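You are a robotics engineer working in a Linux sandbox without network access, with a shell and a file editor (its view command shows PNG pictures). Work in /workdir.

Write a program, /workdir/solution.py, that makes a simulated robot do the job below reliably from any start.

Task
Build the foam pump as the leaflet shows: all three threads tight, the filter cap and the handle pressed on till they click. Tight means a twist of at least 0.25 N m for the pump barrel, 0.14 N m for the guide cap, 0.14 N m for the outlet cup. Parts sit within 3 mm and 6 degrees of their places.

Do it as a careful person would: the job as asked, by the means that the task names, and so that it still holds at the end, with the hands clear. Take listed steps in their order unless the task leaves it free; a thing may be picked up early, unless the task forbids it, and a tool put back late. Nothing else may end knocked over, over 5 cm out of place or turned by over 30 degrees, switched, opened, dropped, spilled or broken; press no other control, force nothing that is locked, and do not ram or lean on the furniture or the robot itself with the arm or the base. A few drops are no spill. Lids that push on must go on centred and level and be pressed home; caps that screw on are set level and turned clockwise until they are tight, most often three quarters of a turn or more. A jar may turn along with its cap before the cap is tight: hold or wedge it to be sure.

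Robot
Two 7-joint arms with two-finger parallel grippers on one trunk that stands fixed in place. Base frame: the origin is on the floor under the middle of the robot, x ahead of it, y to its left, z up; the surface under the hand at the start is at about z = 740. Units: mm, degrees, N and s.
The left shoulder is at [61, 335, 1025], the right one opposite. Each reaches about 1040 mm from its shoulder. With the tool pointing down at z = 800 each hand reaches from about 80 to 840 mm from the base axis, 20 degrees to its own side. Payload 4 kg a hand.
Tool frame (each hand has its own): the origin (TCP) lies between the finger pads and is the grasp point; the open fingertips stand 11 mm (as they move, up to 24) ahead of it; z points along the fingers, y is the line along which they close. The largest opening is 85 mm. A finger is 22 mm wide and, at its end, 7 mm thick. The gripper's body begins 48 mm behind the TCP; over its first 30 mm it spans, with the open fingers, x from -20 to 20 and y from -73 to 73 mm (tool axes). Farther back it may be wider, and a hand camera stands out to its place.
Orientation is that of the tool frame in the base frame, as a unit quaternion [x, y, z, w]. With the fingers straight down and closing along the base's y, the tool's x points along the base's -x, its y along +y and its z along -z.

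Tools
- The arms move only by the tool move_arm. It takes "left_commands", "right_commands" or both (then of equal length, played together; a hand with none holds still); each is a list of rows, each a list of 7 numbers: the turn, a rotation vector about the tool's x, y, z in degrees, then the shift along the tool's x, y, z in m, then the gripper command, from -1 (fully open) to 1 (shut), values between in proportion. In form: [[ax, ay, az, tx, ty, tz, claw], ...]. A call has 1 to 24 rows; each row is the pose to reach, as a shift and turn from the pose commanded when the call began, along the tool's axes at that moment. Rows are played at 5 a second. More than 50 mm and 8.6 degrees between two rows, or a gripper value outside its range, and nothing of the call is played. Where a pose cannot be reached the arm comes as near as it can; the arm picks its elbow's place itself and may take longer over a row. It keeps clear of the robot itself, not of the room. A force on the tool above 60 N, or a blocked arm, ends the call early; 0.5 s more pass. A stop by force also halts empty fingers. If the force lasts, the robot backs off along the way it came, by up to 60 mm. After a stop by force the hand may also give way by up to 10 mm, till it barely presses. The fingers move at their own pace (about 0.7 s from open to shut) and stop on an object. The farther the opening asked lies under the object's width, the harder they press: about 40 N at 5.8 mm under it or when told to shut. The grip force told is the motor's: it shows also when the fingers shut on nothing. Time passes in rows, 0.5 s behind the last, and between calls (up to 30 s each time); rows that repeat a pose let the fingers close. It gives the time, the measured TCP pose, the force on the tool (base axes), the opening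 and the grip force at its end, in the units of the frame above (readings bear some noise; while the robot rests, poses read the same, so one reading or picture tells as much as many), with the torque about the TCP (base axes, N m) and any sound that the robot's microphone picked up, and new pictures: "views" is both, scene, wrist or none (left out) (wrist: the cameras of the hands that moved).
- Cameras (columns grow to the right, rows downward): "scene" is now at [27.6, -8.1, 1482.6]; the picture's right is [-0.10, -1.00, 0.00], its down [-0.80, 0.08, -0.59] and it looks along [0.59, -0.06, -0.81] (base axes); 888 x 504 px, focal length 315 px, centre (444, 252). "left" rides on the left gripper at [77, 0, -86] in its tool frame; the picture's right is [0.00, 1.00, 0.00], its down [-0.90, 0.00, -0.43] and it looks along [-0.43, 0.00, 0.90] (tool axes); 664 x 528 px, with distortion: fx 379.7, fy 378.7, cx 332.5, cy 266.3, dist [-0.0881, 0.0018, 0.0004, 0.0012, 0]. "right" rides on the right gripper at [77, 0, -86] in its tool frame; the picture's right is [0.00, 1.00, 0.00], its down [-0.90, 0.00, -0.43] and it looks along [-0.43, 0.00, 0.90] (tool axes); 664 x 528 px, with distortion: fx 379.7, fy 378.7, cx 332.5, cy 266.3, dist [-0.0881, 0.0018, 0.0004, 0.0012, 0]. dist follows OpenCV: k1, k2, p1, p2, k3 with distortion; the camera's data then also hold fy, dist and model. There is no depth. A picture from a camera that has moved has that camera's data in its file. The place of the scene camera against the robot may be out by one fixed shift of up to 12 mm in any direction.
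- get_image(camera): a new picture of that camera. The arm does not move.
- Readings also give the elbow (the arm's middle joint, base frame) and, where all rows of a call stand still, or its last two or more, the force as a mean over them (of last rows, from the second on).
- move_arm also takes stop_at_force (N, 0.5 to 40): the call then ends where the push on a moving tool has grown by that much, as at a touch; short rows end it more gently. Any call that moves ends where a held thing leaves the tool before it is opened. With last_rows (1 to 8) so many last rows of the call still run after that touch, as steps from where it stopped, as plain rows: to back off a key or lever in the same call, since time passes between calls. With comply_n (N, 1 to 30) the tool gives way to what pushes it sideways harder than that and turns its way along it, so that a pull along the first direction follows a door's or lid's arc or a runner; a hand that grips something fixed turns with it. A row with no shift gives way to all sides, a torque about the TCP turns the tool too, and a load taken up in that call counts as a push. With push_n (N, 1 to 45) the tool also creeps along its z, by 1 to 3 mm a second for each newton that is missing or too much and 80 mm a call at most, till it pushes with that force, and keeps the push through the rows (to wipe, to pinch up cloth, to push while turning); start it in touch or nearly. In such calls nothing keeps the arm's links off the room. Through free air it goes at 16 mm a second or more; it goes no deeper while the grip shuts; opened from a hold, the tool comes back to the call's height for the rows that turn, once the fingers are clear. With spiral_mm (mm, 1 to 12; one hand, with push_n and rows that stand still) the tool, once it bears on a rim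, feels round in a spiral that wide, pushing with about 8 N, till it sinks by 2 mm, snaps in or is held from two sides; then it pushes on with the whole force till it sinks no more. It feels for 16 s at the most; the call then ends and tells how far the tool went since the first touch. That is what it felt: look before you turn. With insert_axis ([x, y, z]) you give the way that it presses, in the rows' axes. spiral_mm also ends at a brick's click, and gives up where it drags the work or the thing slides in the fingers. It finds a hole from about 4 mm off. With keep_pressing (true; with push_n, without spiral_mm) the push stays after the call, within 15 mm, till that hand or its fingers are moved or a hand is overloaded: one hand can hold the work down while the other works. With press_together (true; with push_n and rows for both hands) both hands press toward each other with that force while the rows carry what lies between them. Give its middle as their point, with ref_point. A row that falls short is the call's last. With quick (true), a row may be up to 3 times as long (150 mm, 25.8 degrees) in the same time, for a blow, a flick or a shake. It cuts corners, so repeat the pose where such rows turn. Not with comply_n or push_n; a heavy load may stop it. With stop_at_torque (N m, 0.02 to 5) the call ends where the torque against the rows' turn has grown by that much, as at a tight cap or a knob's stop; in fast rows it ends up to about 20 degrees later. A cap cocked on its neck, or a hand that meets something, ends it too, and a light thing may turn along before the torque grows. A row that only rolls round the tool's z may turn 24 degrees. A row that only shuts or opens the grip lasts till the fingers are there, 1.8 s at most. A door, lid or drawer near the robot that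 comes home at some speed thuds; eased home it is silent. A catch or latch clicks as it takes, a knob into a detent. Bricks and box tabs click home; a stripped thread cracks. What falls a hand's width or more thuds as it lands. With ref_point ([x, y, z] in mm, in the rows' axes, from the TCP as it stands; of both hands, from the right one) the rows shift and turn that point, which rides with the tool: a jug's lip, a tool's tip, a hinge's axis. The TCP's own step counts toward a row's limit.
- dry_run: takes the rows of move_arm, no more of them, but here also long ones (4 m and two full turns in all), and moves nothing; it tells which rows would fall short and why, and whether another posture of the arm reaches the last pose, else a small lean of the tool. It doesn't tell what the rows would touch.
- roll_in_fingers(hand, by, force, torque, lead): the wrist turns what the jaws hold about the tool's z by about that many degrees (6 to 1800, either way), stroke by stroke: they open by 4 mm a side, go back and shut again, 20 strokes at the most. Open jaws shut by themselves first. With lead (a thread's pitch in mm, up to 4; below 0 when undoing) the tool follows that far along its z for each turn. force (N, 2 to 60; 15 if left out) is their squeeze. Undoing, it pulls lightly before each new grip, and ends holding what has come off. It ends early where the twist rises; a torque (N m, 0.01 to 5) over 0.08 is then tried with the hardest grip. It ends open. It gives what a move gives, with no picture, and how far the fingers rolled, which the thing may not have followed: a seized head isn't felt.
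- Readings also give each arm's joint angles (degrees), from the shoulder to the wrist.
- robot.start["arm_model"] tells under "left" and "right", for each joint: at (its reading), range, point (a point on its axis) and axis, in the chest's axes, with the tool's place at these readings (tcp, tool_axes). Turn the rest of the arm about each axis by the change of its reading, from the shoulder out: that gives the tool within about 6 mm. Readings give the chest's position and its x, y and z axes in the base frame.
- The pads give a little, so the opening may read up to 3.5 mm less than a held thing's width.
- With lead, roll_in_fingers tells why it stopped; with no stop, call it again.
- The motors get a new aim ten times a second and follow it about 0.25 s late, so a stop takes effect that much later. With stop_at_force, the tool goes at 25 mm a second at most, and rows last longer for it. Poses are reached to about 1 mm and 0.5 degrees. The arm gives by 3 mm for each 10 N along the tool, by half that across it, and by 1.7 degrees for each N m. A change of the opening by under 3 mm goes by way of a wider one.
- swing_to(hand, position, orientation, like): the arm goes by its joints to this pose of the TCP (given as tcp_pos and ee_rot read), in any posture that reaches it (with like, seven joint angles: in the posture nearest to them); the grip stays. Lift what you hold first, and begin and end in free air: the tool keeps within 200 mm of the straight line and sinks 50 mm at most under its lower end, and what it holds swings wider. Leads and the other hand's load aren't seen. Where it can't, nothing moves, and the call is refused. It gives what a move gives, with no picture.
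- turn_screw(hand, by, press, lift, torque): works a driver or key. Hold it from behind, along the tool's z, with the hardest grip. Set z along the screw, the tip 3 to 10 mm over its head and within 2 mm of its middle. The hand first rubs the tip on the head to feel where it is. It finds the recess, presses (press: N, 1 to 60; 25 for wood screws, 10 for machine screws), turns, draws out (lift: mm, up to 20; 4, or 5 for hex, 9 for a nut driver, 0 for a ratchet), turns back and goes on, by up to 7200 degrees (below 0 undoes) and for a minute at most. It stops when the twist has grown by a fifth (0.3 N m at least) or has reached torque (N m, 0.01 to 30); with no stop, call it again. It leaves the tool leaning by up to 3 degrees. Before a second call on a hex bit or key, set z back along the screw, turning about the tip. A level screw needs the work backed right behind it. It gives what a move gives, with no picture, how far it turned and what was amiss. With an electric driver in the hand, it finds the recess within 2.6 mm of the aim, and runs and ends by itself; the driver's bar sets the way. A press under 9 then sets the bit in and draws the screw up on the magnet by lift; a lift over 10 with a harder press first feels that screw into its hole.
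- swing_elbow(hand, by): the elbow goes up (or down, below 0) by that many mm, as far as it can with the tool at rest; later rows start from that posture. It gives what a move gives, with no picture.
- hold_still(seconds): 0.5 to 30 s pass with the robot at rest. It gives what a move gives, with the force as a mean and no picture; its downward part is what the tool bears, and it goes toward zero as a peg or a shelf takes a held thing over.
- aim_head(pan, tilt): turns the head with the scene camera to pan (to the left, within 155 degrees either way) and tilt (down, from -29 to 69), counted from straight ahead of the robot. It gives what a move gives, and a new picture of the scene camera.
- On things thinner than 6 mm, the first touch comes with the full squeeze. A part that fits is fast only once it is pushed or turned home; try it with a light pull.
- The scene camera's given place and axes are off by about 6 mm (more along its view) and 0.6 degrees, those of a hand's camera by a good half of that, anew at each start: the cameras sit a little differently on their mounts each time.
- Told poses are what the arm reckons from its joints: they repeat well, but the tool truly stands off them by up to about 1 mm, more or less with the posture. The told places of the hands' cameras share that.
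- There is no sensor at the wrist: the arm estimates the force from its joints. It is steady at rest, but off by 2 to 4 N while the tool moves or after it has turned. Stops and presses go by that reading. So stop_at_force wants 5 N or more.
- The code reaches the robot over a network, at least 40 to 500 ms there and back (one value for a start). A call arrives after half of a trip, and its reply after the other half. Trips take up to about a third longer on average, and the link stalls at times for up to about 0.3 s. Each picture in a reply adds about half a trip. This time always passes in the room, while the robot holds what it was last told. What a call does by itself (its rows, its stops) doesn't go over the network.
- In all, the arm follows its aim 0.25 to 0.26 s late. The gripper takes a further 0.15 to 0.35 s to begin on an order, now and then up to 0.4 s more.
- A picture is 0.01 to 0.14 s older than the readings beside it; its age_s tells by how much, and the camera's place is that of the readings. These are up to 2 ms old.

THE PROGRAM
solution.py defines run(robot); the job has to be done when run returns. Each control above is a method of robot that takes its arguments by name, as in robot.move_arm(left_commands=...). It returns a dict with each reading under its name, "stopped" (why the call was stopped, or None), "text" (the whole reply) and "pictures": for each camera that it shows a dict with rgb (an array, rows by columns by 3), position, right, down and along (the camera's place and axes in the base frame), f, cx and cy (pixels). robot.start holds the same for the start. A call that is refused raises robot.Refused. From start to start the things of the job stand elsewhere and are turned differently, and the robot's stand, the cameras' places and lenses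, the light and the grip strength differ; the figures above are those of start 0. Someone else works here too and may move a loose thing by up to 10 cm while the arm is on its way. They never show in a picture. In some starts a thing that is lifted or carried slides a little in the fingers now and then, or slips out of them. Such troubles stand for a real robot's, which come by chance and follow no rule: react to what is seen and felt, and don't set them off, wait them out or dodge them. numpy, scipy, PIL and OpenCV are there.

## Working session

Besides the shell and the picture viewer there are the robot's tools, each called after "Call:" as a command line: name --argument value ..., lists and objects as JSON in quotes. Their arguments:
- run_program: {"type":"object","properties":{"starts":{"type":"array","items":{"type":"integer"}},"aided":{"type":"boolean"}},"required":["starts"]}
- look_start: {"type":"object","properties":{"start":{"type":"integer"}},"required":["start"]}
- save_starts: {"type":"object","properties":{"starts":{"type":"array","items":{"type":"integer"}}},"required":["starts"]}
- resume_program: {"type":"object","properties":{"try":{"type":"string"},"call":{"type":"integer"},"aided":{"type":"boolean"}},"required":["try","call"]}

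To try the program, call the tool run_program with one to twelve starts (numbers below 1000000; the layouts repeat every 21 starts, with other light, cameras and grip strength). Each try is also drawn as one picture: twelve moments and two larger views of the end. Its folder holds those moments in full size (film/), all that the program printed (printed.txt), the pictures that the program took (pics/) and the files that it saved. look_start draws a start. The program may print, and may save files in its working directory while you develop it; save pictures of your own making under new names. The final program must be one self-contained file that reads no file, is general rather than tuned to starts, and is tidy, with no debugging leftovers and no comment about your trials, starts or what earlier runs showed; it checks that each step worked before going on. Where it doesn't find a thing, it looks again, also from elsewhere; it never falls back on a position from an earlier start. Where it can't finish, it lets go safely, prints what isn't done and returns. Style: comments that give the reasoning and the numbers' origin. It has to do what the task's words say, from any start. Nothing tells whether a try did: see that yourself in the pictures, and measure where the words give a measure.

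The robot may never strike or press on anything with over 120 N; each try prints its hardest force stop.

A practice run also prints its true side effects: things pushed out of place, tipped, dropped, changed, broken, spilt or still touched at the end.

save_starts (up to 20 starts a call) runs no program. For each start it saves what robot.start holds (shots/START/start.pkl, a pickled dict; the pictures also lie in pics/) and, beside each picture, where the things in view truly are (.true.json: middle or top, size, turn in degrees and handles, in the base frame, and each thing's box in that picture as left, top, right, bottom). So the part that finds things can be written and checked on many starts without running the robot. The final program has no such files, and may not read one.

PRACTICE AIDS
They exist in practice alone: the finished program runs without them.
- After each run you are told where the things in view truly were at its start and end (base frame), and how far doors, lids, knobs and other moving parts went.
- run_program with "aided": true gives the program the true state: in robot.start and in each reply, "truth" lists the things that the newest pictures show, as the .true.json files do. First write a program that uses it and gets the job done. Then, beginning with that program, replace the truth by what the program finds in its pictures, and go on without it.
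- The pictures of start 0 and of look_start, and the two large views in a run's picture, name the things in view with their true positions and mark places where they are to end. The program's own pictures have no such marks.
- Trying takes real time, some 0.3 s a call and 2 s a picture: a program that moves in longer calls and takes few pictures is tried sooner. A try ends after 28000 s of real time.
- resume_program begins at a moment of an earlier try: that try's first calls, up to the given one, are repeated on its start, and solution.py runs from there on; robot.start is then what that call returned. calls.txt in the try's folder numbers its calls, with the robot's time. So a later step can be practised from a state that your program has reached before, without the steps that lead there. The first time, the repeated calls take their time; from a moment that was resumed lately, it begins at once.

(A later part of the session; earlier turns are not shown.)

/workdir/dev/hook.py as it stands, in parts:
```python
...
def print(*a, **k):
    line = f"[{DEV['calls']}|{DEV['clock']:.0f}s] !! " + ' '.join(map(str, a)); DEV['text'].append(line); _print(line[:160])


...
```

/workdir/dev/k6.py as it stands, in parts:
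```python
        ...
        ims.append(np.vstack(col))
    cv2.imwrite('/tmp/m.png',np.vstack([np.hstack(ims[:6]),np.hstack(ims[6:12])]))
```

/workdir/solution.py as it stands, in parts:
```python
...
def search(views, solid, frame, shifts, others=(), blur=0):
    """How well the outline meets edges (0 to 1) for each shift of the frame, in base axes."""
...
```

Call:
run_program --starts '[214,215,216,217,218,219,220,221,222,223]'

```text
start 214: the program ran to its end; ended at 962 s after 302 calls; force stops 0; side effects: none; picture: runs/027_start214/film.png
truly, at the start (base frame, mm): marble middle [507.0, -45.0, 748.0], turned -128.0 degrees; valve cage middle [509.0, -102.0, 750.0], turned -121.0 degrees; marble middle [525.0, 352.0, 748.0], turned 164.0 degrees; valve cage middle [743.0, -100.0, 750.0], turned 52.0 degrees; barrel seal middle [483.0, 265.0, 760.0], turned -62.0 degrees; piston middle [742.0, 320.0, 803.0], turned -2.0 degrees; rubber buffer middle [605.0, -428.0, 745.0], turned -6.0 degrees; air filter middle [491.0, -229.0, 753.0], turned -144.0 degrees; pump barrel middle [638.0, 208.0, 792.0], turned 22.0 degrees; guide cap middle [335.0, -366.0, 751.0], turned 151.0 degrees; pump handle middle [409.0, -135.0, 753.0], turned 170.0 degrees; outlet cup middle [568.0, -319.0, 763.0], turned -176.0 degrees; filter cap middle [678.0, -250.0, 755.0], turned 81.0 degrees; foam pump base middle [605.0, -50.0, 763.0], turned -90.0 degrees; parts board middle [507.0, 220.0, 749.0], turned -62.0 degrees
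truly, at the end (base frame, mm): marble middle [605.0, -128.0, 785.0], turned -167.0 degrees; valve cage middle [605.0, -128.0, 789.0], turned 51.0 degrees; barrel seal middle [605.0, -51.0, 769.0], turned -63.0 degrees; piston middle [605.0, -50.0, 859.0], turned -4.0 degrees; rubber buffer middle [605.0, -50.0, 893.0], turned -7.0 degrees; air filter middle [604.0, 28.0, 770.0], turned -145.0 degrees; pump barrel middle [605.0, -50.0, 824.0], turned 10.0 degrees; guide cap middle [605.0, -50.0, 876.0], turned 148.0 degrees; pump handle middle [605.0, -50.0, 921.0], turned 168.0 degrees; outlet cup middle [605.0, -128.0, 797.0], turned -174.0 degrees; filter cap middle [605.0, 28.0, 773.0], turned 79.0 degrees
filter cap: it is not where it was
The pump is built.

start 215: the program ran to its end; ended at 1034 s after 326 calls; force stops 0; side effects: none; picture: runs/027_start215/film.png
truly, at the start (base frame, mm): marble middle [734.0, 221.0, 748.0], turned 3.0 degrees; valve cage middle [733.0, 71.0, 750.0], turned 124.0 degrees; marble middle [475.0, 436.0, 748.0], turned 98.0 degrees; valve cage middle [736.0, 329.0, 750.0], turned -36.0 degrees; barrel seal middle [570.0, 380.0, 760.0], turned -97.0 degrees; piston middle [367.0, 153.0, 803.0], turned 48.0 degrees; rubber buffer middle [677.0, -308.0, 745.0], turned 32.0 degrees; air filter middle [752.0, -168.0, 753.0], turned 74.0 degrees; pump barrel middle [647.0, 540.0, 792.0], turned -1.0 degrees; guide cap middle [455.0, 47.0, 751.0], turned 123.0 degrees; pump handle middle [551.0, -174.0, 753.0], turned 124.0 degrees; outlet cup middle [676.0, -175.0, 763.0], turned -39.0 degrees; filter cap middle [696.0, -94.0, 755.0], turned -119.0 degrees; parts board middle [563.0, 329.0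, 749.0], turned -97.0 degrees; foam pump base middle [605.0, 100.0, 763.0], turned -90.0 degrees; leaflet middle [903.0, 130.0, 873.0], turned -94.0 degrees
truly, at the end (base frame, mm): marble middle [603.0, 23.0, 785.0], turned -118.0 degrees; valve cage middle [603.0, 22.0, 789.0], turned 124.0 degrees; barrel seal middle [605.0, 101.0, 769.0], turned -99.0 degrees; rubber buffer middle [605.0, 101.0, 893.0], turned 82.0 degrees; air filter middle [607.0, 179.0, 770.0], turned 100.0 degrees; pump barrel middle [605.0, 101.0, 824.0], turned -14.0 degrees; guide cap middle [605.0, 101.0, 876.0], turned 124.0 degrees; pump handle middle [606.0, 101.0, 921.0], turned 124.0 degrees; outlet cup middle [603.0, 23.0, 797.0], turned -40.0 degrees; filter cap middle [607.0, 179.0, 773.0], turned -90.0 degrees; parts board middle [563.0, 329.0, 749.0], turned -97.0 degrees
rubber buffer: it slipped out of the fingers
The pump is built.

start 216: the program ran to its end; ended at 961 s after 300 calls; force stops 0; side effects: none; picture: runs/027_start216/film.png
truly, at the start (base frame, mm): marble middle [458.0, 159.0, 748.0], turned 13.0 degrees; valve cage middle [708.0, 245.0, 750.0], turned -136.0 degrees; marble middle [466.0, -77.0, 748.0], turned 175.0 degrees; valve cage middle [414.0, 13.0, 750.0], turned 37.0 degrees; barrel seal middle [565.0, 249.0, 760.0], turned -85.0 degrees; piston middle [546.0, 392.0, 803.0], turned -120.0 degrees; rubber buffer middle [611.0, -237.0, 745.0], turned 13.0 degrees; air filter middle [408.0, -167.0, 753.0], turned -117.0 degrees; pump barrel middle [715.0, 69.0, 792.0], turned -60.0 degrees; guide cap middle [487.0, 3.0, 751.0], turned 122.0 degrees; pump handle middle [705.0, -172.0, 753.0], turned 7.0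 degrees; outlet cup middle [589.0, -476.0, 763.0], turned -101.0 degrees; filter cap middle [726.0, -48.0, 755.0], turned 77.0 degrees; foam pump base middle [605.0, -50.0, 763.0], turned -90.0 degrees; parts board middle [570.0, 198.0, 749.0], turned -85.0 degrees
truly, at the end (base frame, mm): marble middle [605.0, -128.0, 785.0], turned 13.0 degrees; valve cage middle [605.0, -128.0, 789.0], turned -135.0 degrees; barrel seal middle [605.0, -50.0, 769.0], turned -86.0 degrees; piston middle [605.0, -50.0, 859.0], turned -120.0 degrees; rubber buffer middle [605.0, -50.0, 893.0], turned 14.0 degrees; air filter middle [605.0, 28.0, 770.0], turned -117.0 degrees; pump barrel middle [605.0, -50.0, 824.0], turned -71.0 degrees; guide cap middle [605.0, -50.0, 876.0], turned 122.0 degrees; pump handle middle [605.0, -50.0, 921.0], turned 7.0 degrees; outlet cup middle [605.0, -128.0, 797.0], turned -99.0 degrees; filter cap middle [605.0, 28.0, 772.0], turned 77.0 degrees
The pump is built.

start 217: the program ran to its end; ended at 1012 s after 318 calls; force stops 0; side effects: none; picture: runs/027_start217/film.png
truly, at the start (base frame, mm): marble middle [534.0, 131.0, 748.0], turned 7.0 degrees; valve cage middle [669.0, 142.0, 750.0], turned -106.0 degrees; marble middle [661.0, 363.0, 748.0], turned 118.0 degrees; valve cage middle [476.0, -23.0, 750.0], turned -152.0 degrees; barrel seal middle [443.0, 256.0, 760.0], turned -65.0 degrees; piston middle [751.0, 57.0, 803.0], turned 73.0 degrees; rubber buffer middle [505.0, -395.0, 745.0], turned 99.0 degrees; air filter middle [886.0, -335.0, 753.0], turned 27.0 degrees; pump barrel middle [599.0, 260.0, 792.0], turned 31.0 degrees; guide cap middle [766.0, -269.0, 751.0], turned -161.0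 degrees; pump handle middle [493.0, -314.0, 753.0], turned 125.0 degrees; outlet cup middle [583.0, -519.0, 763.0], turned -28.0 degrees; filter cap middle [658.0, -335.0, 755.0], turned 154.0 degrees; parts board middle [465.0, 210.0, 749.0], turned -65.0 degrees; foam pump base middle [655.0, -50.0, 763.0], turned -90.0 degrees
truly, at the end (base frame, mm): valve cage middle [655.0, -128.0, 789.0], turned -158.0 degrees; barrel seal middle [654.0, -50.0, 769.0], turned -66.0 degrees; piston middle [655.0, -50.0, 859.0], turned 43.0 degrees; rubber buffer middle [655.0, -50.0, 893.0], turned 100.0 degrees; air filter middle [655.0, 28.0, 770.0], turned 11.0 degrees; pump barrel middle [655.0, -50.0, 824.0], turned 18.0 degrees; guide cap middle [655.0, -50.0, 876.0], turned -169.0 degrees; pump handle middle [655.0, -50.0, 921.0], turned 125.0 degrees; outlet cup middle [655.0, -128.0, 797.0], turned -25.0 degrees; filter cap middle [655.0, 28.0, 773.0], turned 154.0 degrees
valve cage: it is not where it was
The pump is built.

start 218: the program ran to its end; ended at 986 s after 299 calls; force stops 0; side effects: none; picture: runs/027_start218/film.png
truly, at the start (base frame, mm): marble middle [718.0, 263.0, 748.0], turned -144.0 degrees; valve cage middle [728.0, 75.0, 750.0], turned -19.0 degrees; marble middle [456.0, 370.0, 748.0], turned 9.0 degrees; valve cage middle [661.0, 349.0, 750.0], turned 91.0 degrees; barrel seal middle [583.0, 358.0, 760.0], turned -106.0 degrees; piston middle [757.0, 339.0, 803.0], turned -124.0 degrees; rubber buffer middle [726.0, -81.0, 745.0], turned 180.0 degrees; air filter middle [528.0, -157.0, 753.0], turned -164.0 degrees; pump barrel middle [708.0, 498.0, 792.0], turned 118.0 degrees; guide cap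 middle [399.0, 113.0, 751.0], turned -50.0 degrees; pump handle middle [444.0, -127.0, 753.0], turned -42.0 degrees; outlet cup middle [678.0, -388.0, 763.0], turned -146.0 degrees; filter cap middle [361.0, -195.0, 755.0], turned -44.0 degrees; parts board middle [569.0, 309.0, 749.0], turned -106.0 degrees; foam pump base middle [605.0, 50.0, 763.0], turned -90.0 degrees
truly, at the end (base frame, mm): valve cage middle [604.0, -28.0, 789.0], turned -17.0 degrees; marble middle [604.0, -28.0, 785.0], turned -60.0 degrees; barrel seal middle [604.0, 50.0, 769.0], turned -103.0 degrees; rubber buffer middle [604.0, 50.0, 893.0], turned -180.0 degrees; air filter middle [604.0, 128.0, 770.0], turned -162.0 degrees; pump barrel middle [604.0, 50.0, 824.0], turned 108.0 degrees; guide cap middle [604.0, 50.0, 876.0], turned -52.0 degrees; pump handle middle [604.0, 51.0, 921.0], turned -43.0 degrees; outlet cup middle [604.0, -28.0, 797.0], turned -144.0 degrees; filter cap middle [604.0, 128.0, 772.0], turned -44.0 degrees
barrel seal: it does not go in
The pump is built.

start 219: the program ran to its end; ended at 1032 s after 318 calls; force stops 0; side effects: none; picture: runs/027_start219/film.png
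truly, at the start (base frame, mm): marble middle [455.0, 267.0, 748.0], turned 57.0 degrees; valve cage middle [718.0, 264.0, 750.0], turned 83.0 degrees; marble middle [494.0, 26.0, 748.0], turned -81.0 degrees; valve cage middle [747.0, 312.0, 750.0], turned -23.0 degrees; barrel seal middle [604.0, 233.0, 760.0], turned -100.0 degrees; piston middle [722.0, -5.0, 803.0], turned 146.0 degrees; rubber buffer middle [690.0, -211.0, 745.0], turned 13.0 degrees; air filter middle [608.0, -361.0, 753.0], turned 119.0 degrees; pump barrel middle [820.0, 335.0, 792.0], turned 139.0 degrees; guide cap middle [557.0, -452.0, 751.0], turned -46.0 degrees; pump handle middle [433.0, -459.0, 753.0], turned -26.0 degrees; outlet cup middle [689.0, -304.0, 763.0], turned 123.0 degrees; filter cap middle [443.0, -181.0, 755.0], turned 29.0 degrees; foam pump base middle [605.0, -50.0, 763.0], turned -90.0 degrees; parts board middle [595.0, 183.0, 749.0], turned -100.0 degrees
truly, at the end (base frame, mm): marble middle [605.0, -50.0, 784.0], turned 118.0 degrees; valve cage middle [606.0, -128.0, 789.0], turned 73.0 degrees; marble middle [605.0, -128.0, 785.0], turned -83.0 degrees; valve cage middle [605.0, -50.0, 788.0], turned -22.0 degrees; barrel seal middle [604.0, -50.0, 769.0], turned -100.0 degrees; piston middle [605.0, -50.0, 859.0], turned 148.0 degrees; rubber buffer middle [605.0, -50.0, 893.0], turned 14.0 degrees; air filter middle [605.0, 29.0, 770.0], turned 117.0 degrees; pump barrel middle [605.0, -50.0, 824.0], turned 128.0 degrees; guide cap middle [605.0, -50.0, 876.0], turned -43.0 degrees; pump handle middle [605.0, -50.0, 921.0], turned -26.0 degrees; outlet cup middle [605.0, -128.0, 797.0], turned 121.0 degrees; filter cap middle [605.0, 29.0, 773.0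], turned 29.0 degrees
guide cap: it slipped out of the fingers
The pump is built.

start 220: the program ran to its end; ended at 1029 s after 301 calls; force stops 0; side effects: none; picture: runs/027_start220/film.png
truly, at the start (base frame, mm): marble middle [460.0, 151.0, 748.0], turned -63.0 degrees; valve cage middle [790.0, 245.0, 750.0], turned -85.0 degrees; marble middle [686.0, 5.0, 748.0], turned 84.0 degrees; valve cage middle [622.0, 347.0, 750.0], turned 101.0 degrees; barrel seal middle [483.0, 400.0, 760.0], turned -72.0 degrees; piston middle [682.0, 226.0, 803.0], turned 57.0 degrees; rubber buffer middle [540.0, -136.0, 745.0], turned -84.0 degrees; air filter middle [721.0, 75.0, 753.0], turned 132.0 degrees; pump barrel middle [690.0, 329.0, 792.0], turned -18.0 degrees; guide cap middle [429.0, 65.0, 751.0], turned -74.0 degrees; pump handle middle [407.0, -377.0, 753.0], turned -110.0 degrees; outlet cup middle [621.0, -229.0, 763.0], turned -109.0 degrees; filter cap middle [419.0, -32.0, 755.0], turned -98.0 degrees; parts board middle [499.0, 351.0, 749.0], turned -72.0 degrees; foam pump base middle [605.0, 50.0, 763.0], turned -90.0 degrees
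truly, at the end (base frame, mm): valve cage middle [604.0, -28.0, 789.0], turned -83.0 degrees; marble middle [604.0, -28.0, 785.0], turned 89.0 degrees; barrel seal middle [604.0, 50.0, 769.0], turned -71.0 degrees; rubber buffer middle [604.0, 50.0, 893.0], turned -83.0 degrees; air filter middle [604.0, 128.0, 770.0], turned 131.0 degrees; pump barrel middle [604.0, 50.0, 824.0], turned -29.0 degrees; guide cap middle [604.0, 50.0, 876.0], turned -75.0 degrees; pump handle middle [604.0, 49.0, 921.0], turned -110.0 degrees; outlet cup middle [604.0, -28.0, 797.0], turned -108.0 degrees; filter cap middle [604.0, 128.0, 773.0], turned -98.0 degrees; parts board middle [499.0, 351.0, 749.0], turned -72.0 degrees
rubber buffer: it does not go in
rubber buffer: it does not go in
The pump is built.

start 221: the program ran to its end; ended at 945 s after 303 calls; force stops 0; side effects: none; picture: runs/027_start221/film.png
truly, at the start (base frame, mm): valve cage middle [663.0, 105.0, 750.0], turned -156.0 degrees; marble middle [486.0, -20.0, 748.0], turned 178.0 degrees; valve cage middle [505.0, -209.0, 750.0], turned 30.0 degrees; barrel seal middle [485.0, 257.0, 760.0], turned -66.0 degrees; piston middle [740.0, -74.0, 803.0], turned -59.0 degrees; rubber buffer middle [607.0, -450.0, 745.0], turned -7.0 degrees; air filter middle [853.0, -346.0, 753.0], turned -57.0 degrees; pump barrel middle [664.0, 208.0, 792.0], turned -85.0 degrees; guide cap middle [597.0, -351.0, 751.0], turned -175.0 degrees; pump handle middle [753.0, -461.0, 753.0], turned 139.0 degrees; outlet cup middle [541.0, -433.0, 763.0], turned 116.0 degrees; filter cap middle [747.0, -249.0, 755.0], turned -54.0 degrees; parts board middle [506.0, 211.0, 749.0], turned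 -66.0 degrees; foam pump base middle [605.0, -100.0, 763.0], turned -90.0 degrees
truly, at the end (base frame, mm): marble middle [605.0, -100.0, 784.0], turned 171.0 degrees; valve cage middle [605.0, -101.0, 788.0], turned -156.0 degrees; marble middle [605.0, -178.0, 785.0], turned 157.0 degrees; valve cage middle [605.0, -178.0, 789.0], turned 31.0 degrees; barrel seal middle [605.0, -100.0, 769.0], turned -66.0 degrees; piston middle [605.0, -100.0, 859.0], turned -62.0 degrees; rubber buffer middle [605.0, -100.0, 893.0], turned -8.0 degrees; air filter middle [604.0, -21.0, 770.0], turned -58.0 degrees; pump barrel middle [605.0, -100.0, 824.0], turned -95.0 degrees; guide cap middle [605.0, -100.0, 876.0], turned -177.0 degrees; pump handle middle [605.0, -100.0, 921.0], turned 137.0 degrees; outlet cup middle [605.0, -178.0, 797.0], turned 118.0 degrees; filter cap middle [605.0, -22.0, 772.0], turned -55.0 degrees
The pump is built.

start 222: the program ran to its end; ended at 967 s after 295 calls; force stops 0; side effects: none; picture: runs/027_start222/film.png
truly, at the start (base frame, mm): marble middle [480.0, 229.0, 748.0], turned 100.0 degrees; valve cage middle [784.0, 394.0, 750.0], turned 105.0 degrees; marble middle [460.0, 149.0, 748.0], turned -164.0 degrees; valve cage middle [607.0, 157.0, 750.0], turned -164.0 degrees; barrel seal middle [567.0, 335.0, 760.0], turned -85.0 degrees; piston middle [754.0, 181.0, 803.0], turned -95.0 degrees; rubber buffer middle [490.0, 77.0, 745.0], turned 45.0 degrees; air filter middle [392.0, -308.0, 753.0], turned -175.0 degrees; pump barrel middle [779.0, 257.0, 792.0], turned 179.0 degrees; guide cap middle [374.0, -38.0, 751.0], turned 78.0 degrees; pump handle middle [569.0, -291.0, 753.0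], turned -33.0 degrees; outlet cup middle [658.0, -256.0, 763.0], turned 66.0 degrees; filter cap middle [687.0, -327.0, 755.0], turned 88.0 degrees; parts board middle [571.0, 284.0, 749.0], turned -85.0 degrees; foam pump base middle [605.0, 0.0, 763.0], turned -90.0 degrees
truly, at the end (base frame, mm): marble middle [605.0, -77.0, 785.0], turned 74.0 degrees; valve cage middle [605.0, -78.0, 789.0], turned 106.0 degrees; barrel seal middle [604.0, 1.0, 769.0], turned -85.0 degrees; rubber buffer middle [605.0, 0.0, 893.0], turned 45.0 degrees; air filter middle [605.0, 79.0, 770.0], turned -176.0 degrees; pump barrel middle [605.0, 1.0, 824.0], turned 168.0 degrees; guide cap middle [605.0, 1.0, 876.0], turned 68.0 degrees; pump handle middle [604.0, 0.0, 921.0], turned -34.0 degrees; outlet cup middle [605.0, -77.0, 797.0], turned 67.0 degrees; filter cap middle [605.0, 79.0, 772.0], turned 89.0 degrees
The pump is built.

start 223: the program ran to its end; ended at 960 s after 291 calls; force stops 0; side effects: none; picture: runs/027_start223/film.png
truly, at the start (base frame, mm): valve cage middle [548.0, 79.0, 750.0], turned -141.0 degrees; valve cage middle [747.0, 98.0, 750.0], turned 20.0 degrees; barrel seal middle [518.0, 391.0, 760.0], turned -56.0 degrees; piston middle [475.0, 65.0, 803.0], turned -74.0 degrees; rubber buffer middle [705.0, -128.0, 745.0], turned 100.0 degrees; air filter middle [799.0, 56.0, 753.0], turned -158.0 degrees; pump barrel middle [752.0, 253.0, 792.0], turned -7.0 degrees; guide cap middle [615.0, -157.0, 751.0], turned -164.0 degrees; pump handle middle [384.0, -81.0, 753.0], turned -99.0 degrees; outlet cup middle [713.0, -349.0, 763.0], turned 116.0 degrees; filter cap middle [619.0, -256.0, 755.0],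 turned -97.0 degrees; parts board middle [547.0, 349.0, 749.0], turned -56.0 degrees; foam pump base middle [655.0, 50.0, 763.0], turned -90.0 degrees
truly, at the end (base frame, mm): valve cage middle [651.0, -27.0, 789.0], turned -144.0 degrees; marble middle [651.0, -28.0, 785.0], turned 82.0 degrees; barrel seal middle [654.0, 50.0, 769.0], turned -58.0 degrees; rubber buffer middle [654.0, 50.0, 893.0], turned 115.0 degrees; air filter middle [657.0, 128.0, 770.0], turned -157.0 degrees; pump barrel middle [654.0, 50.0, 824.0], turned -21.0 degrees; guide cap middle [654.0, 50.0, 876.0], turned -149.0 degrees; pump handle middle [654.0, 50.0, 921.0], turned -100.0 degrees; outlet cup middle [651.0, -28.0, 797.0], turned 115.0 degrees; filter cap middle [657.0, 128.0, 773.0], turned -70.0 degrees; parts board middle [547.0, 349.0, 749.0], turned -56.0 degrees
The pump is built.
```

```bash
cd /workdir/runs; ls 027_start214 027_start214/film | head -40; ls 027_start214/pics | tail -3; grep -n "roll" 027_start214/calls.txt | cut -c1-260 | head -12; grep -n -i "snap\|click\|push_n" 027_start214/calls.txt | cut -c1-220 | head
```

```text
027_start214:
calls.txt
film
film.png
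pics
printed.txt
solution.py

027_start214/film:
00_0s.png
01_76s.png
02_95s.png
03_130s.png
04_162s.png
05_214s.png
06_264s.png
07_349s.png
08_488s.png
09_721s.png
10_866s.png
11_962s.png
331_right.png
338_right.json
338_right.png
166:166 440.0 s roll_in_fingers
167:167 463.8 s roll_in_fingers
168:168 477.0 s roll_in_fingers
197:197 611.2 s roll_in_fingers
199:199 637.1 s roll_in_fingers
201:201 651.0 s roll_in_fingers
249:249 822.5 s roll_in_fingers
250:250 844.9 s roll_in_fingers
254:254 853.8 s roll_in_fingers
255:255 866.1 s roll_in_fingers
```

View /workdir/runs/027_start215/film.png

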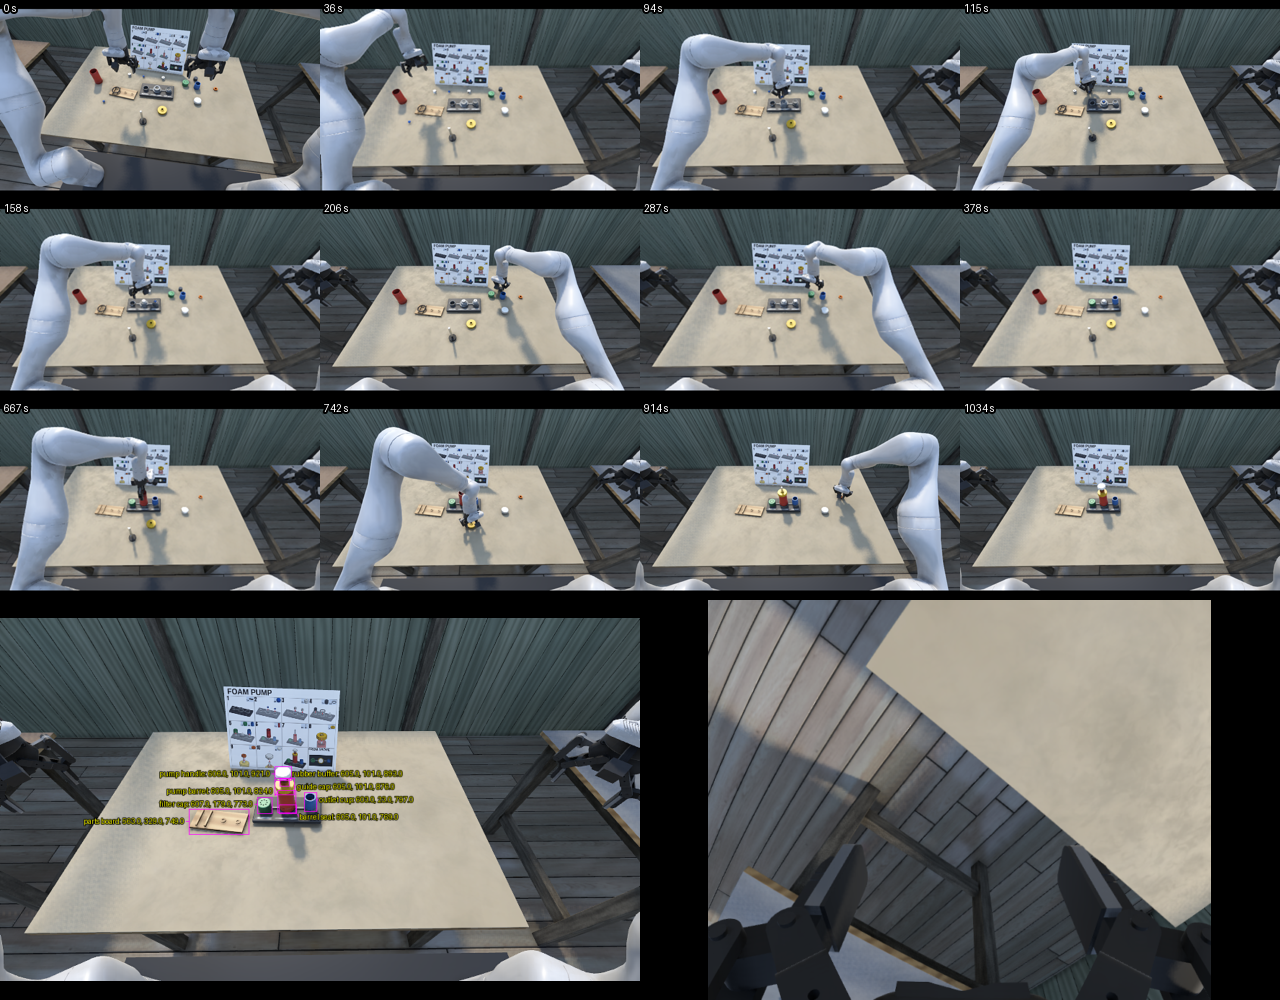

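```bash
cd /workdir/runs; python3 - <<'E'
import glob,cv2,numpy as np,re,collections
ims=[]
for d in sorted(glob.glob('027_*')):
    f=sorted(glob.glob(d+'/film/11_*'))[0];im=cv2.imread(f);h,w=im.shape[:2]
    c=cv2.resize(im[int(h*.2):int(h*.8),int(w*.2):int(w*.8)],(384,218),interpolation=cv2.INTER_AREA)
    g=[p for p in sorted(glob.glob(d+'/pics/*.png')) if 'scene' not in p][-1];k=cv2.resize(cv2.imread(g)[::-1,::-1],(384,305),interpolation=cv2.INTER_AREA)
    t=np.vstack([c,k]);cv2.putText(t,d[-3:],(4,18),0,.6,(0,255,255),2);ims.append(t)
cv2.imwrite('/tmp/m.png',np.vstack([np.hstack(ims[:5]),np.hstack(ims[5:])]))
C=collections.Counter()
for f in glob.glob('026_*/notes.txt'):
    last={}
    for l in open(f):
        m=re.search(r'roll (\w+ \w+) (\S+) (\S+) (\S+) (True|False)',l)
        if m: last[m[1]]=(m[3],m[5])
        if 'heard' in l and 'snap' in l: C['snaps']+=1
    for k,v in last.items(): C[k,v]+=1
print(C)
E
cat 027_*/printed.txt | sort | uniq -c; cmp 027_start214/solution.py ../solution.py && echo same
```

```text
Counter({'snaps': 20, ('outlet cup', ('0.28', 'True')): 10, ('pump barrel', ('0.39', 'True')): 10, ('guide cap', ('0.28', 'True')): 10})
     10 The pump is built.
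      1 barrel seal: it does not go in
      1 filter cap: it is not where it was
      1 guide cap: it slipped out of the fingers
      2 rubber buffer: it does not go in
      1 rubber buffer: it slipped out of the fingers
      1 valve cage: it is not where it was
same
```

View /tmp/m.png

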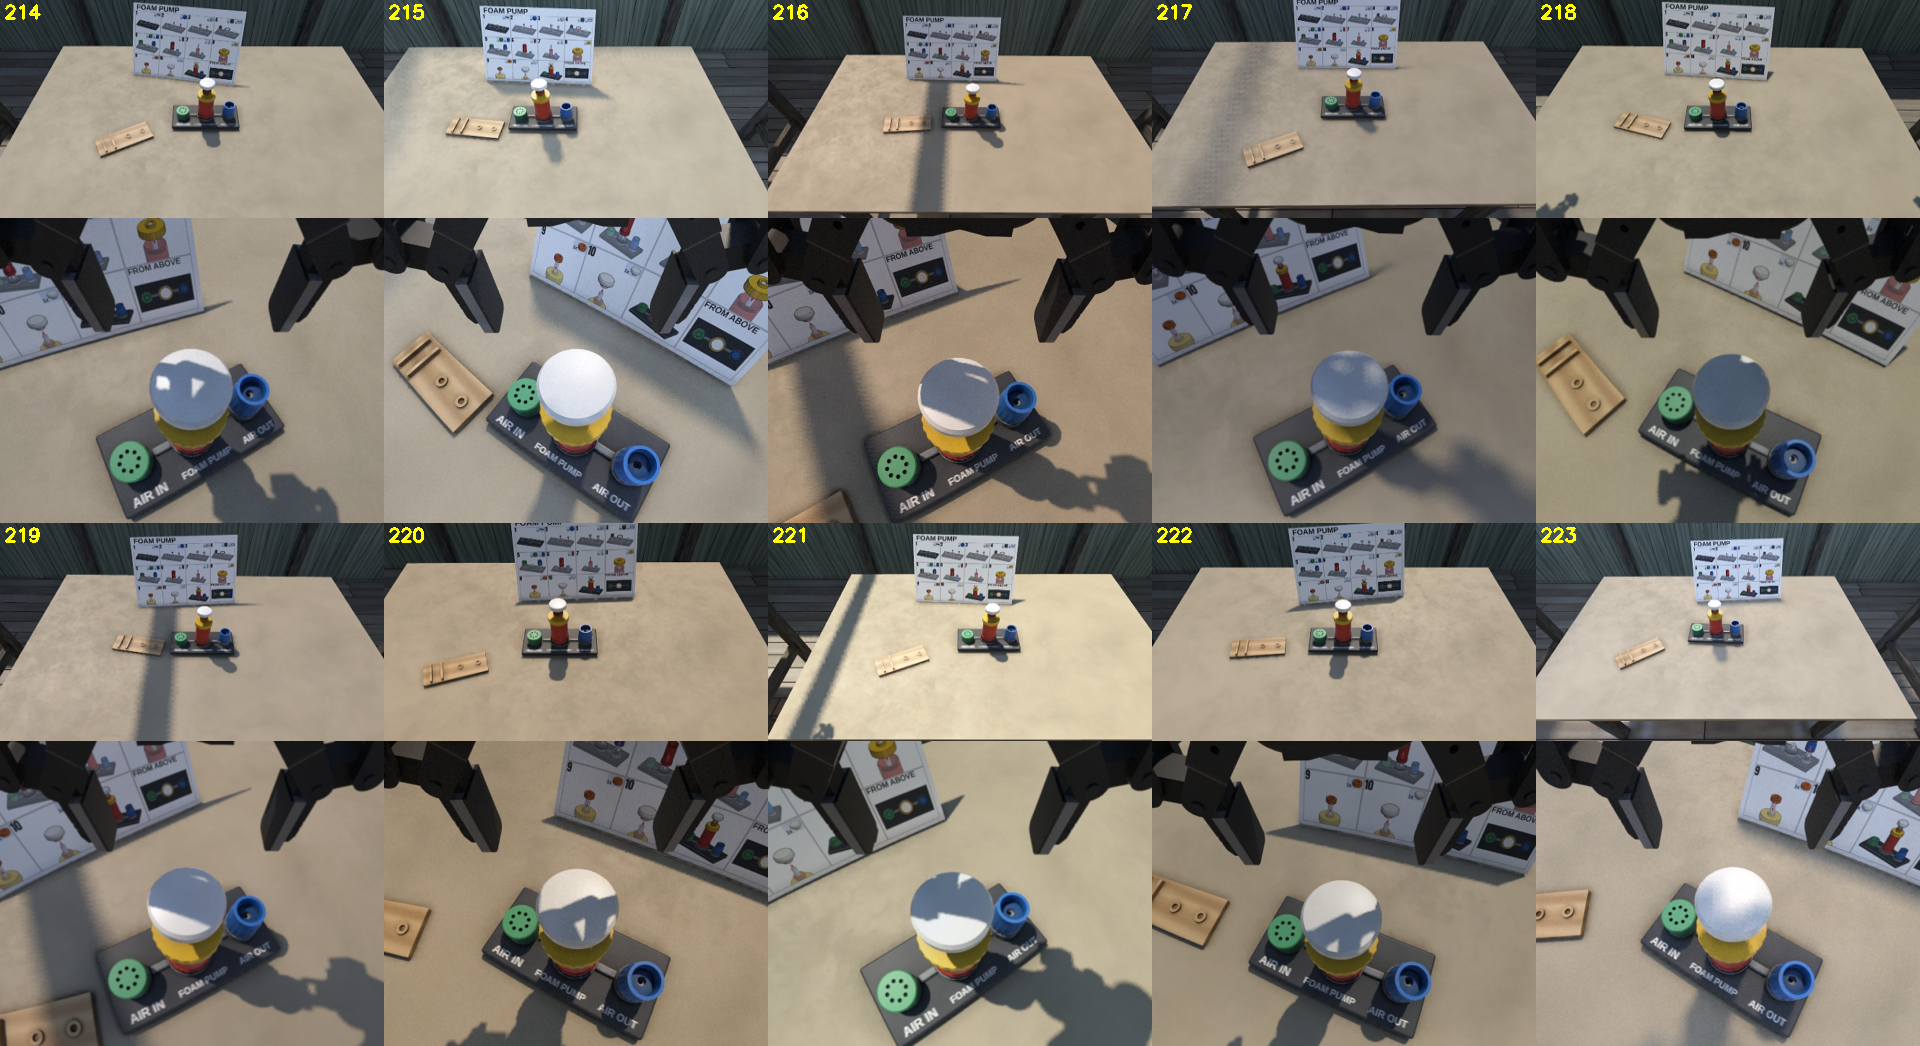

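Call:
run_program --starts '[224,225,226,227,228,229]'

```text
start 224: the program ran to its end; ended at 1013 s after 299 calls; force stops 0; side effects: none; picture: runs/028_start224/film.png
truly, at the start (base frame, mm): marble middle [493.0, 1.0, 748.0], turned -114.0 degrees; valve cage middle [501.0, -45.0, 750.0], turned 33.0 degrees; marble middle [686.0, 431.0, 748.0], turned 12.0 degrees; valve cage middle [688.0, 211.0, 750.0], turned -69.0 degrees; barrel seal middle [491.0, 324.0, 760.0], turned -82.0 degrees; piston middle [602.0, 190.0, 803.0], turned 30.0 degrees; rubber buffer middle [768.0, -208.0, 745.0], turned 28.0 degrees; air filter middle [443.0, -216.0, 753.0], turned -110.0 degrees; pump barrel middle [787.0, 116.0, 792.0], turned -108.0 degrees; guide cap middle [515.0, -176.0, 751.0], turned -174.0 degrees; pump handle middle [662.0, -414.0, 753.0], turned -82.0 degrees; outlet cup middle [666.0, -182.0, 763.0], turned 43.0 degrees; filter cap middle [692.0, -308.0, 755.0], turned -168.0 degrees; parts board middle [498.0, 273.0, 749.0], turned -82.0 degrees; foam pump base middle [655.0, 0.0, 763.0], turned -90.0 degrees
truly, at the end (base frame, mm): marble middle [653.0, -79.0, 785.0], turned -123.0 degrees; valve cage middle [653.0, -79.0, 789.0], turned -83.0 degrees; barrel seal middle [654.0, -2.0, 769.0], turned -83.0 degrees; piston middle [654.0, -2.0, 859.0], turned 30.0 degrees; rubber buffer middle [654.0, -2.0, 893.0], turned 15.0 degrees; air filter middle [656.0, 76.0, 770.0], turned -110.0 degrees; pump barrel middle [654.0, -1.0, 824.0], turned -120.0 degrees; guide cap middle [654.0, -1.0, 876.0], turned -176.0 degrees; pump handle middle [654.0, -2.0, 921.0], turned -82.0 degrees; outlet cup middle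 [653.0, -79.0, 797.0], turned 43.0 degrees; filter cap middle [656.0, 77.0, 772.0], turned -169.0 degrees; parts board middle [498.0, 273.0, 749.0], turned -82.0 degrees
The pump is built.

start 225: the program ran to its end; ended at 972 s after 306 calls; force stops 0; side effects: none; picture: runs/028_start225/film.png
truly, at the start (base frame, mm): marble middle [462.0, 101.0, 748.0], turned 83.0 degrees; valve cage middle [606.0, 349.0, 750.0], turned 122.0 degrees; marble middle [685.0, 77.0, 748.0], turned 85.0 degrees; valve cage middle [597.0, 278.0, 750.0], turned 107.0 degrees; barrel seal middle [511.0, 305.0, 760.0], turned -89.0 degrees; piston middle [759.0, 300.0, 803.0], turned 79.0 degrees; rubber buffer middle [485.0, -132.0, 745.0], turned -47.0 degrees; air filter middle [580.0, -422.0, 753.0], turned -138.0 degrees; pump barrel middle [624.0, 181.0, 792.0], turned -74.0 degrees; guide cap middle [532.0, -213.0, 751.0], turned 27.0 degrees; pump handle middle [376.0, -372.0, 753.0], turned 39.0 degrees; outlet cup middle [651.0, -167.0, 763.0], turned -70.0 degrees; filter cap middle [689.0, -240.0, 755.0], turned 169.0 degrees; parts board middle [513.0, 254.0, 749.0], turned -89.0 degrees; foam pump base middle [605.0, 0.0, 763.0], turned -90.0 degrees; leaflet middle [838.0, 20.0, 873.0], turned -95.0 degrees
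truly, at the end (base frame, mm): valve cage middle [606.0, -78.0, 789.0], turned 122.0 degrees; marble middle [605.0, -78.0, 785.0], turned 85.0 degrees; barrel seal middle [605.0, 0.0, 769.0], turned -89.0 degrees; piston middle [606.0, 0.0, 859.0], turned 78.0 degrees; rubber buffer middle [605.0, 0.0, 893.0], turned -46.0 degrees; air filter middle [605.0, 79.0, 770.0], turned -136.0 degrees; pump barrel middle [605.0, 0.0, 824.0], turned -85.0 degrees; guide cap middle [605.0, 0.0, 876.0], turned 24.0 degrees; pump handle middle [606.0, 0.0, 921.0], turned 39.0 degrees; outlet cup middle [605.0, -78.0, 797.0], turned -70.0 degrees; filter cap middle [605.0, 78.0, 773.0], turned 169.0 degrees
pump handle: it is not where it was
The pump is built.

start 226: the program ran to its end; ended at 1073 s after 308 calls; force stops 0; side effects: none; picture: runs/028_start226/film.png
truly, at the start (base frame, mm): marble middle [683.0, 349.0, 748.0], turned 145.0 degrees; valve cage middle [711.0, 494.0, 750.0], turned -26.0 degrees; marble middle [812.0, 379.0, 748.0], turned -99.0 degrees; valve cage middle [633.0, 259.0, 750.0], turned 12.0 degrees; barrel seal middle [450.0, 350.0, 760.0], turned -99.0 degrees; piston middle [554.0, 497.0, 803.0], turned 99.0 degrees; rubber buffer middle [699.0, 84.0, 745.0], turned -180.0 degrees; air filter middle [856.0, -180.0, 753.0], turned 98.0 degrees; pump barrel middle [716.0, 190.0, 792.0], turned 43.0 degrees; guide cap middle [342.0, -160.0, 751.0], turned 66.0 degrees; pump handle middle [577.0, -223.0, 753.0], turned 115.0 degrees; outlet cup middle [453.0, -176.0, 763.0], turned 153.0 degrees; filter cap middle [604.0, -131.0, 755.0], turned -175.0 degrees; parts board middle [442.0, 300.0, 749.0], turned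 -99.0 degrees; foam pump base middle [605.0, 100.0, 763.0], turned -90.0 degrees
truly, at the end (base frame, mm): marble middle [602.0, 26.0, 785.0], turned 108.0 degrees; valve cage middle [602.0, 25.0, 789.0], turned -7.0 degrees; barrel seal middle [602.0, 104.0, 769.0], turned -106.0 degrees; rubber buffer middle [601.0, 104.0, 893.0], turned -165.0 degrees; air filter middle [601.0, 182.0, 770.0], turned 99.0 degrees; pump barrel middle [601.0, 104.0, 824.0], turned 32.0 degrees; guide cap middle [601.0, 104.0, 876.0], turned 65.0 degrees; pump handle middle [602.0, 104.0, 921.0], turned 131.0 degrees; outlet cup middle [602.0, 26.0, 797.0], turned 155.0 degrees; filter cap middle [601.0, 182.0, 773.0], turned -146.0 degrees; parts board middle [442.0, 300.0, 749.0], turned -99.0 degrees
pump barrel: it does not go in
The pump is built.

start 227: the program ran to its end; ended at 1040 s after 300 calls; force stops 0; side effects: none; picture: runs/028_start227/film.png
truly, at the start (base frame, mm): marble middle [438.0, 319.0, 748.0], turned 83.0 degrees; valve cage middle [456.0, 250.0, 750.0], turned 123.0 degrees; marble middle [480.0, -64.0, 748.0], turned -126.0 degrees; valve cage middle [788.0, 71.0, 750.0], turned 158.0 degrees; barrel seal middle [548.0, 332.0, 760.0], turned -60.0 degrees; piston middle [737.0, 262.0, 803.0], turned 117.0 degrees; rubber buffer middle [718.0, 6.0, 745.0], turned -129.0 degrees; air filter middle [646.0, -119.0, 753.0], turned 39.0 degrees; pump barrel middle [773.0, 189.0, 792.0], turned -89.0 degrees; guide cap middle [580.0, -176.0, 751.0], turned 91.0 degrees; pump handle middle [343.0, -291.0, 753.0], turned 46.0 degrees; outlet cup middle [455.0, 141.0, 763.0], turned 170.0 degrees; filter cap middle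 [651.0, -379.0, 755.0], turned 5.0 degrees; parts board middle [574.0, 288.0, 749.0], turned -60.0 degrees; foam pump base middle [605.0, 50.0, 763.0], turned -90.0 degrees
truly, at the end (base frame, mm): marble middle [605.0, -28.0, 785.0], turned 23.0 degrees; valve cage middle [605.0, -28.0, 789.0], turned 145.0 degrees; barrel seal middle [605.0, 51.0, 769.0], turned -59.0 degrees; rubber buffer middle [605.0, 50.0, 893.0], turned -129.0 degrees; air filter middle [605.0, 128.0, 770.0], turned 39.0 degrees; pump barrel middle [605.0, 50.0, 824.0], turned -100.0 degrees; guide cap middle [605.0, 50.0, 876.0], turned 90.0 degrees; pump handle middle [606.0, 51.0, 921.0], turned 16.0 degrees; outlet cup middle [605.0, -28.0, 797.0], turned 172.0 degrees; filter cap middle [605.0, 128.0, 772.0], turned 4.0 degrees
The pump is built.

start 228: the program ran to its end; ended at 935 s after 299 calls; force stops 0; side effects: none; picture: runs/028_start228/film.png
truly, at the start (base frame, mm): marble middle [639.0, 133.0, 748.0], turned 135.0 degrees; valve cage middle [642.0, 191.0, 750.0], turned -29.0 degrees; marble middle [494.0, 30.0, 748.0], turned 56.0 degrees; valve cage middle [541.0, 369.0, 750.0], turned -76.0 degrees; barrel seal middle [403.0, 218.0, 760.0], turned -58.0 degrees; piston middle [679.0, 346.0, 803.0], turned 20.0 degrees; rubber buffer middle [515.0, -200.0, 745.0], turned -1.0 degrees; air filter middle [341.0, -297.0, 753.0], turned 8.0 degrees; pump barrel middle [714.0, -40.0, 792.0], turned -177.0 degrees; guide cap middle [554.0, -266.0, 751.0], turned -5.0 degrees; pump handle middle [730.0, -195.0, 753.0], turned -20.0 degrees; outlet cup middle [398.0, -374.0, 763.0], turned 52.0 degrees; filter cap middle [739.0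, -537.0, 755.0], turned 68.0 degrees; parts board middle [430.0, 175.0, 749.0], turned -58.0 degrees; foam pump base middle [605.0, -50.0, 763.0], turned -90.0 degrees
truly, at the end (base frame, mm): valve cage middle [604.0, -128.0, 789.0], turned -29.0 degrees; marble middle [605.0, -128.0, 785.0], turned 106.0 degrees; barrel seal middle [605.0, -50.0, 769.0], turned -57.0 degrees; piston middle [605.0, -51.0, 859.0], turned 20.0 degrees; rubber buffer middle [605.0, -51.0, 893.0], turned -1.0 degrees; air filter middle [604.0, 27.0, 770.0], turned 6.0 degrees; pump barrel middle [605.0, -50.0, 824.0], turned 170.0 degrees; guide cap middle [605.0, -50.0, 876.0], turned -6.0 degrees; pump handle middle [605.0, -51.0, 921.0], turned -20.0 degrees; outlet cup middle [605.0, -128.0, 797.0], turned 53.0 degrees; filter cap middle [605.0, 28.0, 772.0], turned 68.0 degrees
The pump is built.

start 229: the program ran to its end; ended at 964 s after 293 calls; force stops 0; side effects: none; picture: runs/028_start229/film.png
truly, at the start (base frame, mm): marble middle [683.0, 270.0, 748.0], turned 27.0 degrees; valve cage middle [697.0, 368.0, 750.0], turned -99.0 degrees; marble middle [487.0, 106.0, 748.0], turned 57.0 degrees; valve cage middle [726.0, 308.0, 750.0], turned -23.0 degrees; barrel seal middle [616.0, 245.0, 760.0], turned -89.0 degrees; piston middle [799.0, -54.0, 803.0], turned -131.0 degrees; rubber buffer middle [592.0, -290.0, 745.0], turned 42.0 degrees; air filter middle [551.0, -68.0, 753.0], turned 114.0 degrees; pump barrel middle [729.0, 165.0, 792.0], turned 85.0 degrees; guide cap middle [799.0, -179.0, 751.0], turned 157.0 degrees; pump handle middle [799.0, -296.0, 753.0], turned 70.0 degrees; outlet cup middle [526.0, -148.0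, 763.0], turned -16.0 degrees; filter cap middle [753.0, -504.0, 755.0], turned 95.0 degrees; parts board middle [617.0, 194.0, 749.0], turned -89.0 degrees; foam pump base middle [655.0, -50.0, 763.0], turned -90.0 degrees
truly, at the end (base frame, mm): marble middle [655.0, -128.0, 785.0], turned -5.0 degrees; valve cage middle [655.0, -127.0, 789.0], turned -130.0 degrees; valve cage middle [655.0, -49.0, 788.0], turned -23.0 degrees; barrel seal middle [655.0, -49.0, 769.0], turned -90.0 degrees; piston middle [655.0, -49.0, 859.0], turned -132.0 degrees; rubber buffer middle [655.0, -49.0, 893.0], turned 42.0 degrees; air filter middle [656.0, 28.0, 770.0], turned 115.0 degrees; pump barrel middle [655.0, -50.0, 824.0], turned 76.0 degrees; guide cap middle [655.0, -50.0, 876.0], turned 156.0 degrees; pump handle middle [655.0, -49.0, 921.0], turned 70.0 degrees; outlet cup middle [655.0, -128.0, 797.0], turned -14.0 degrees; filter cap middle [655.0, 29.0, 773.0], turned 94.0 degrees
The pump is built.
```

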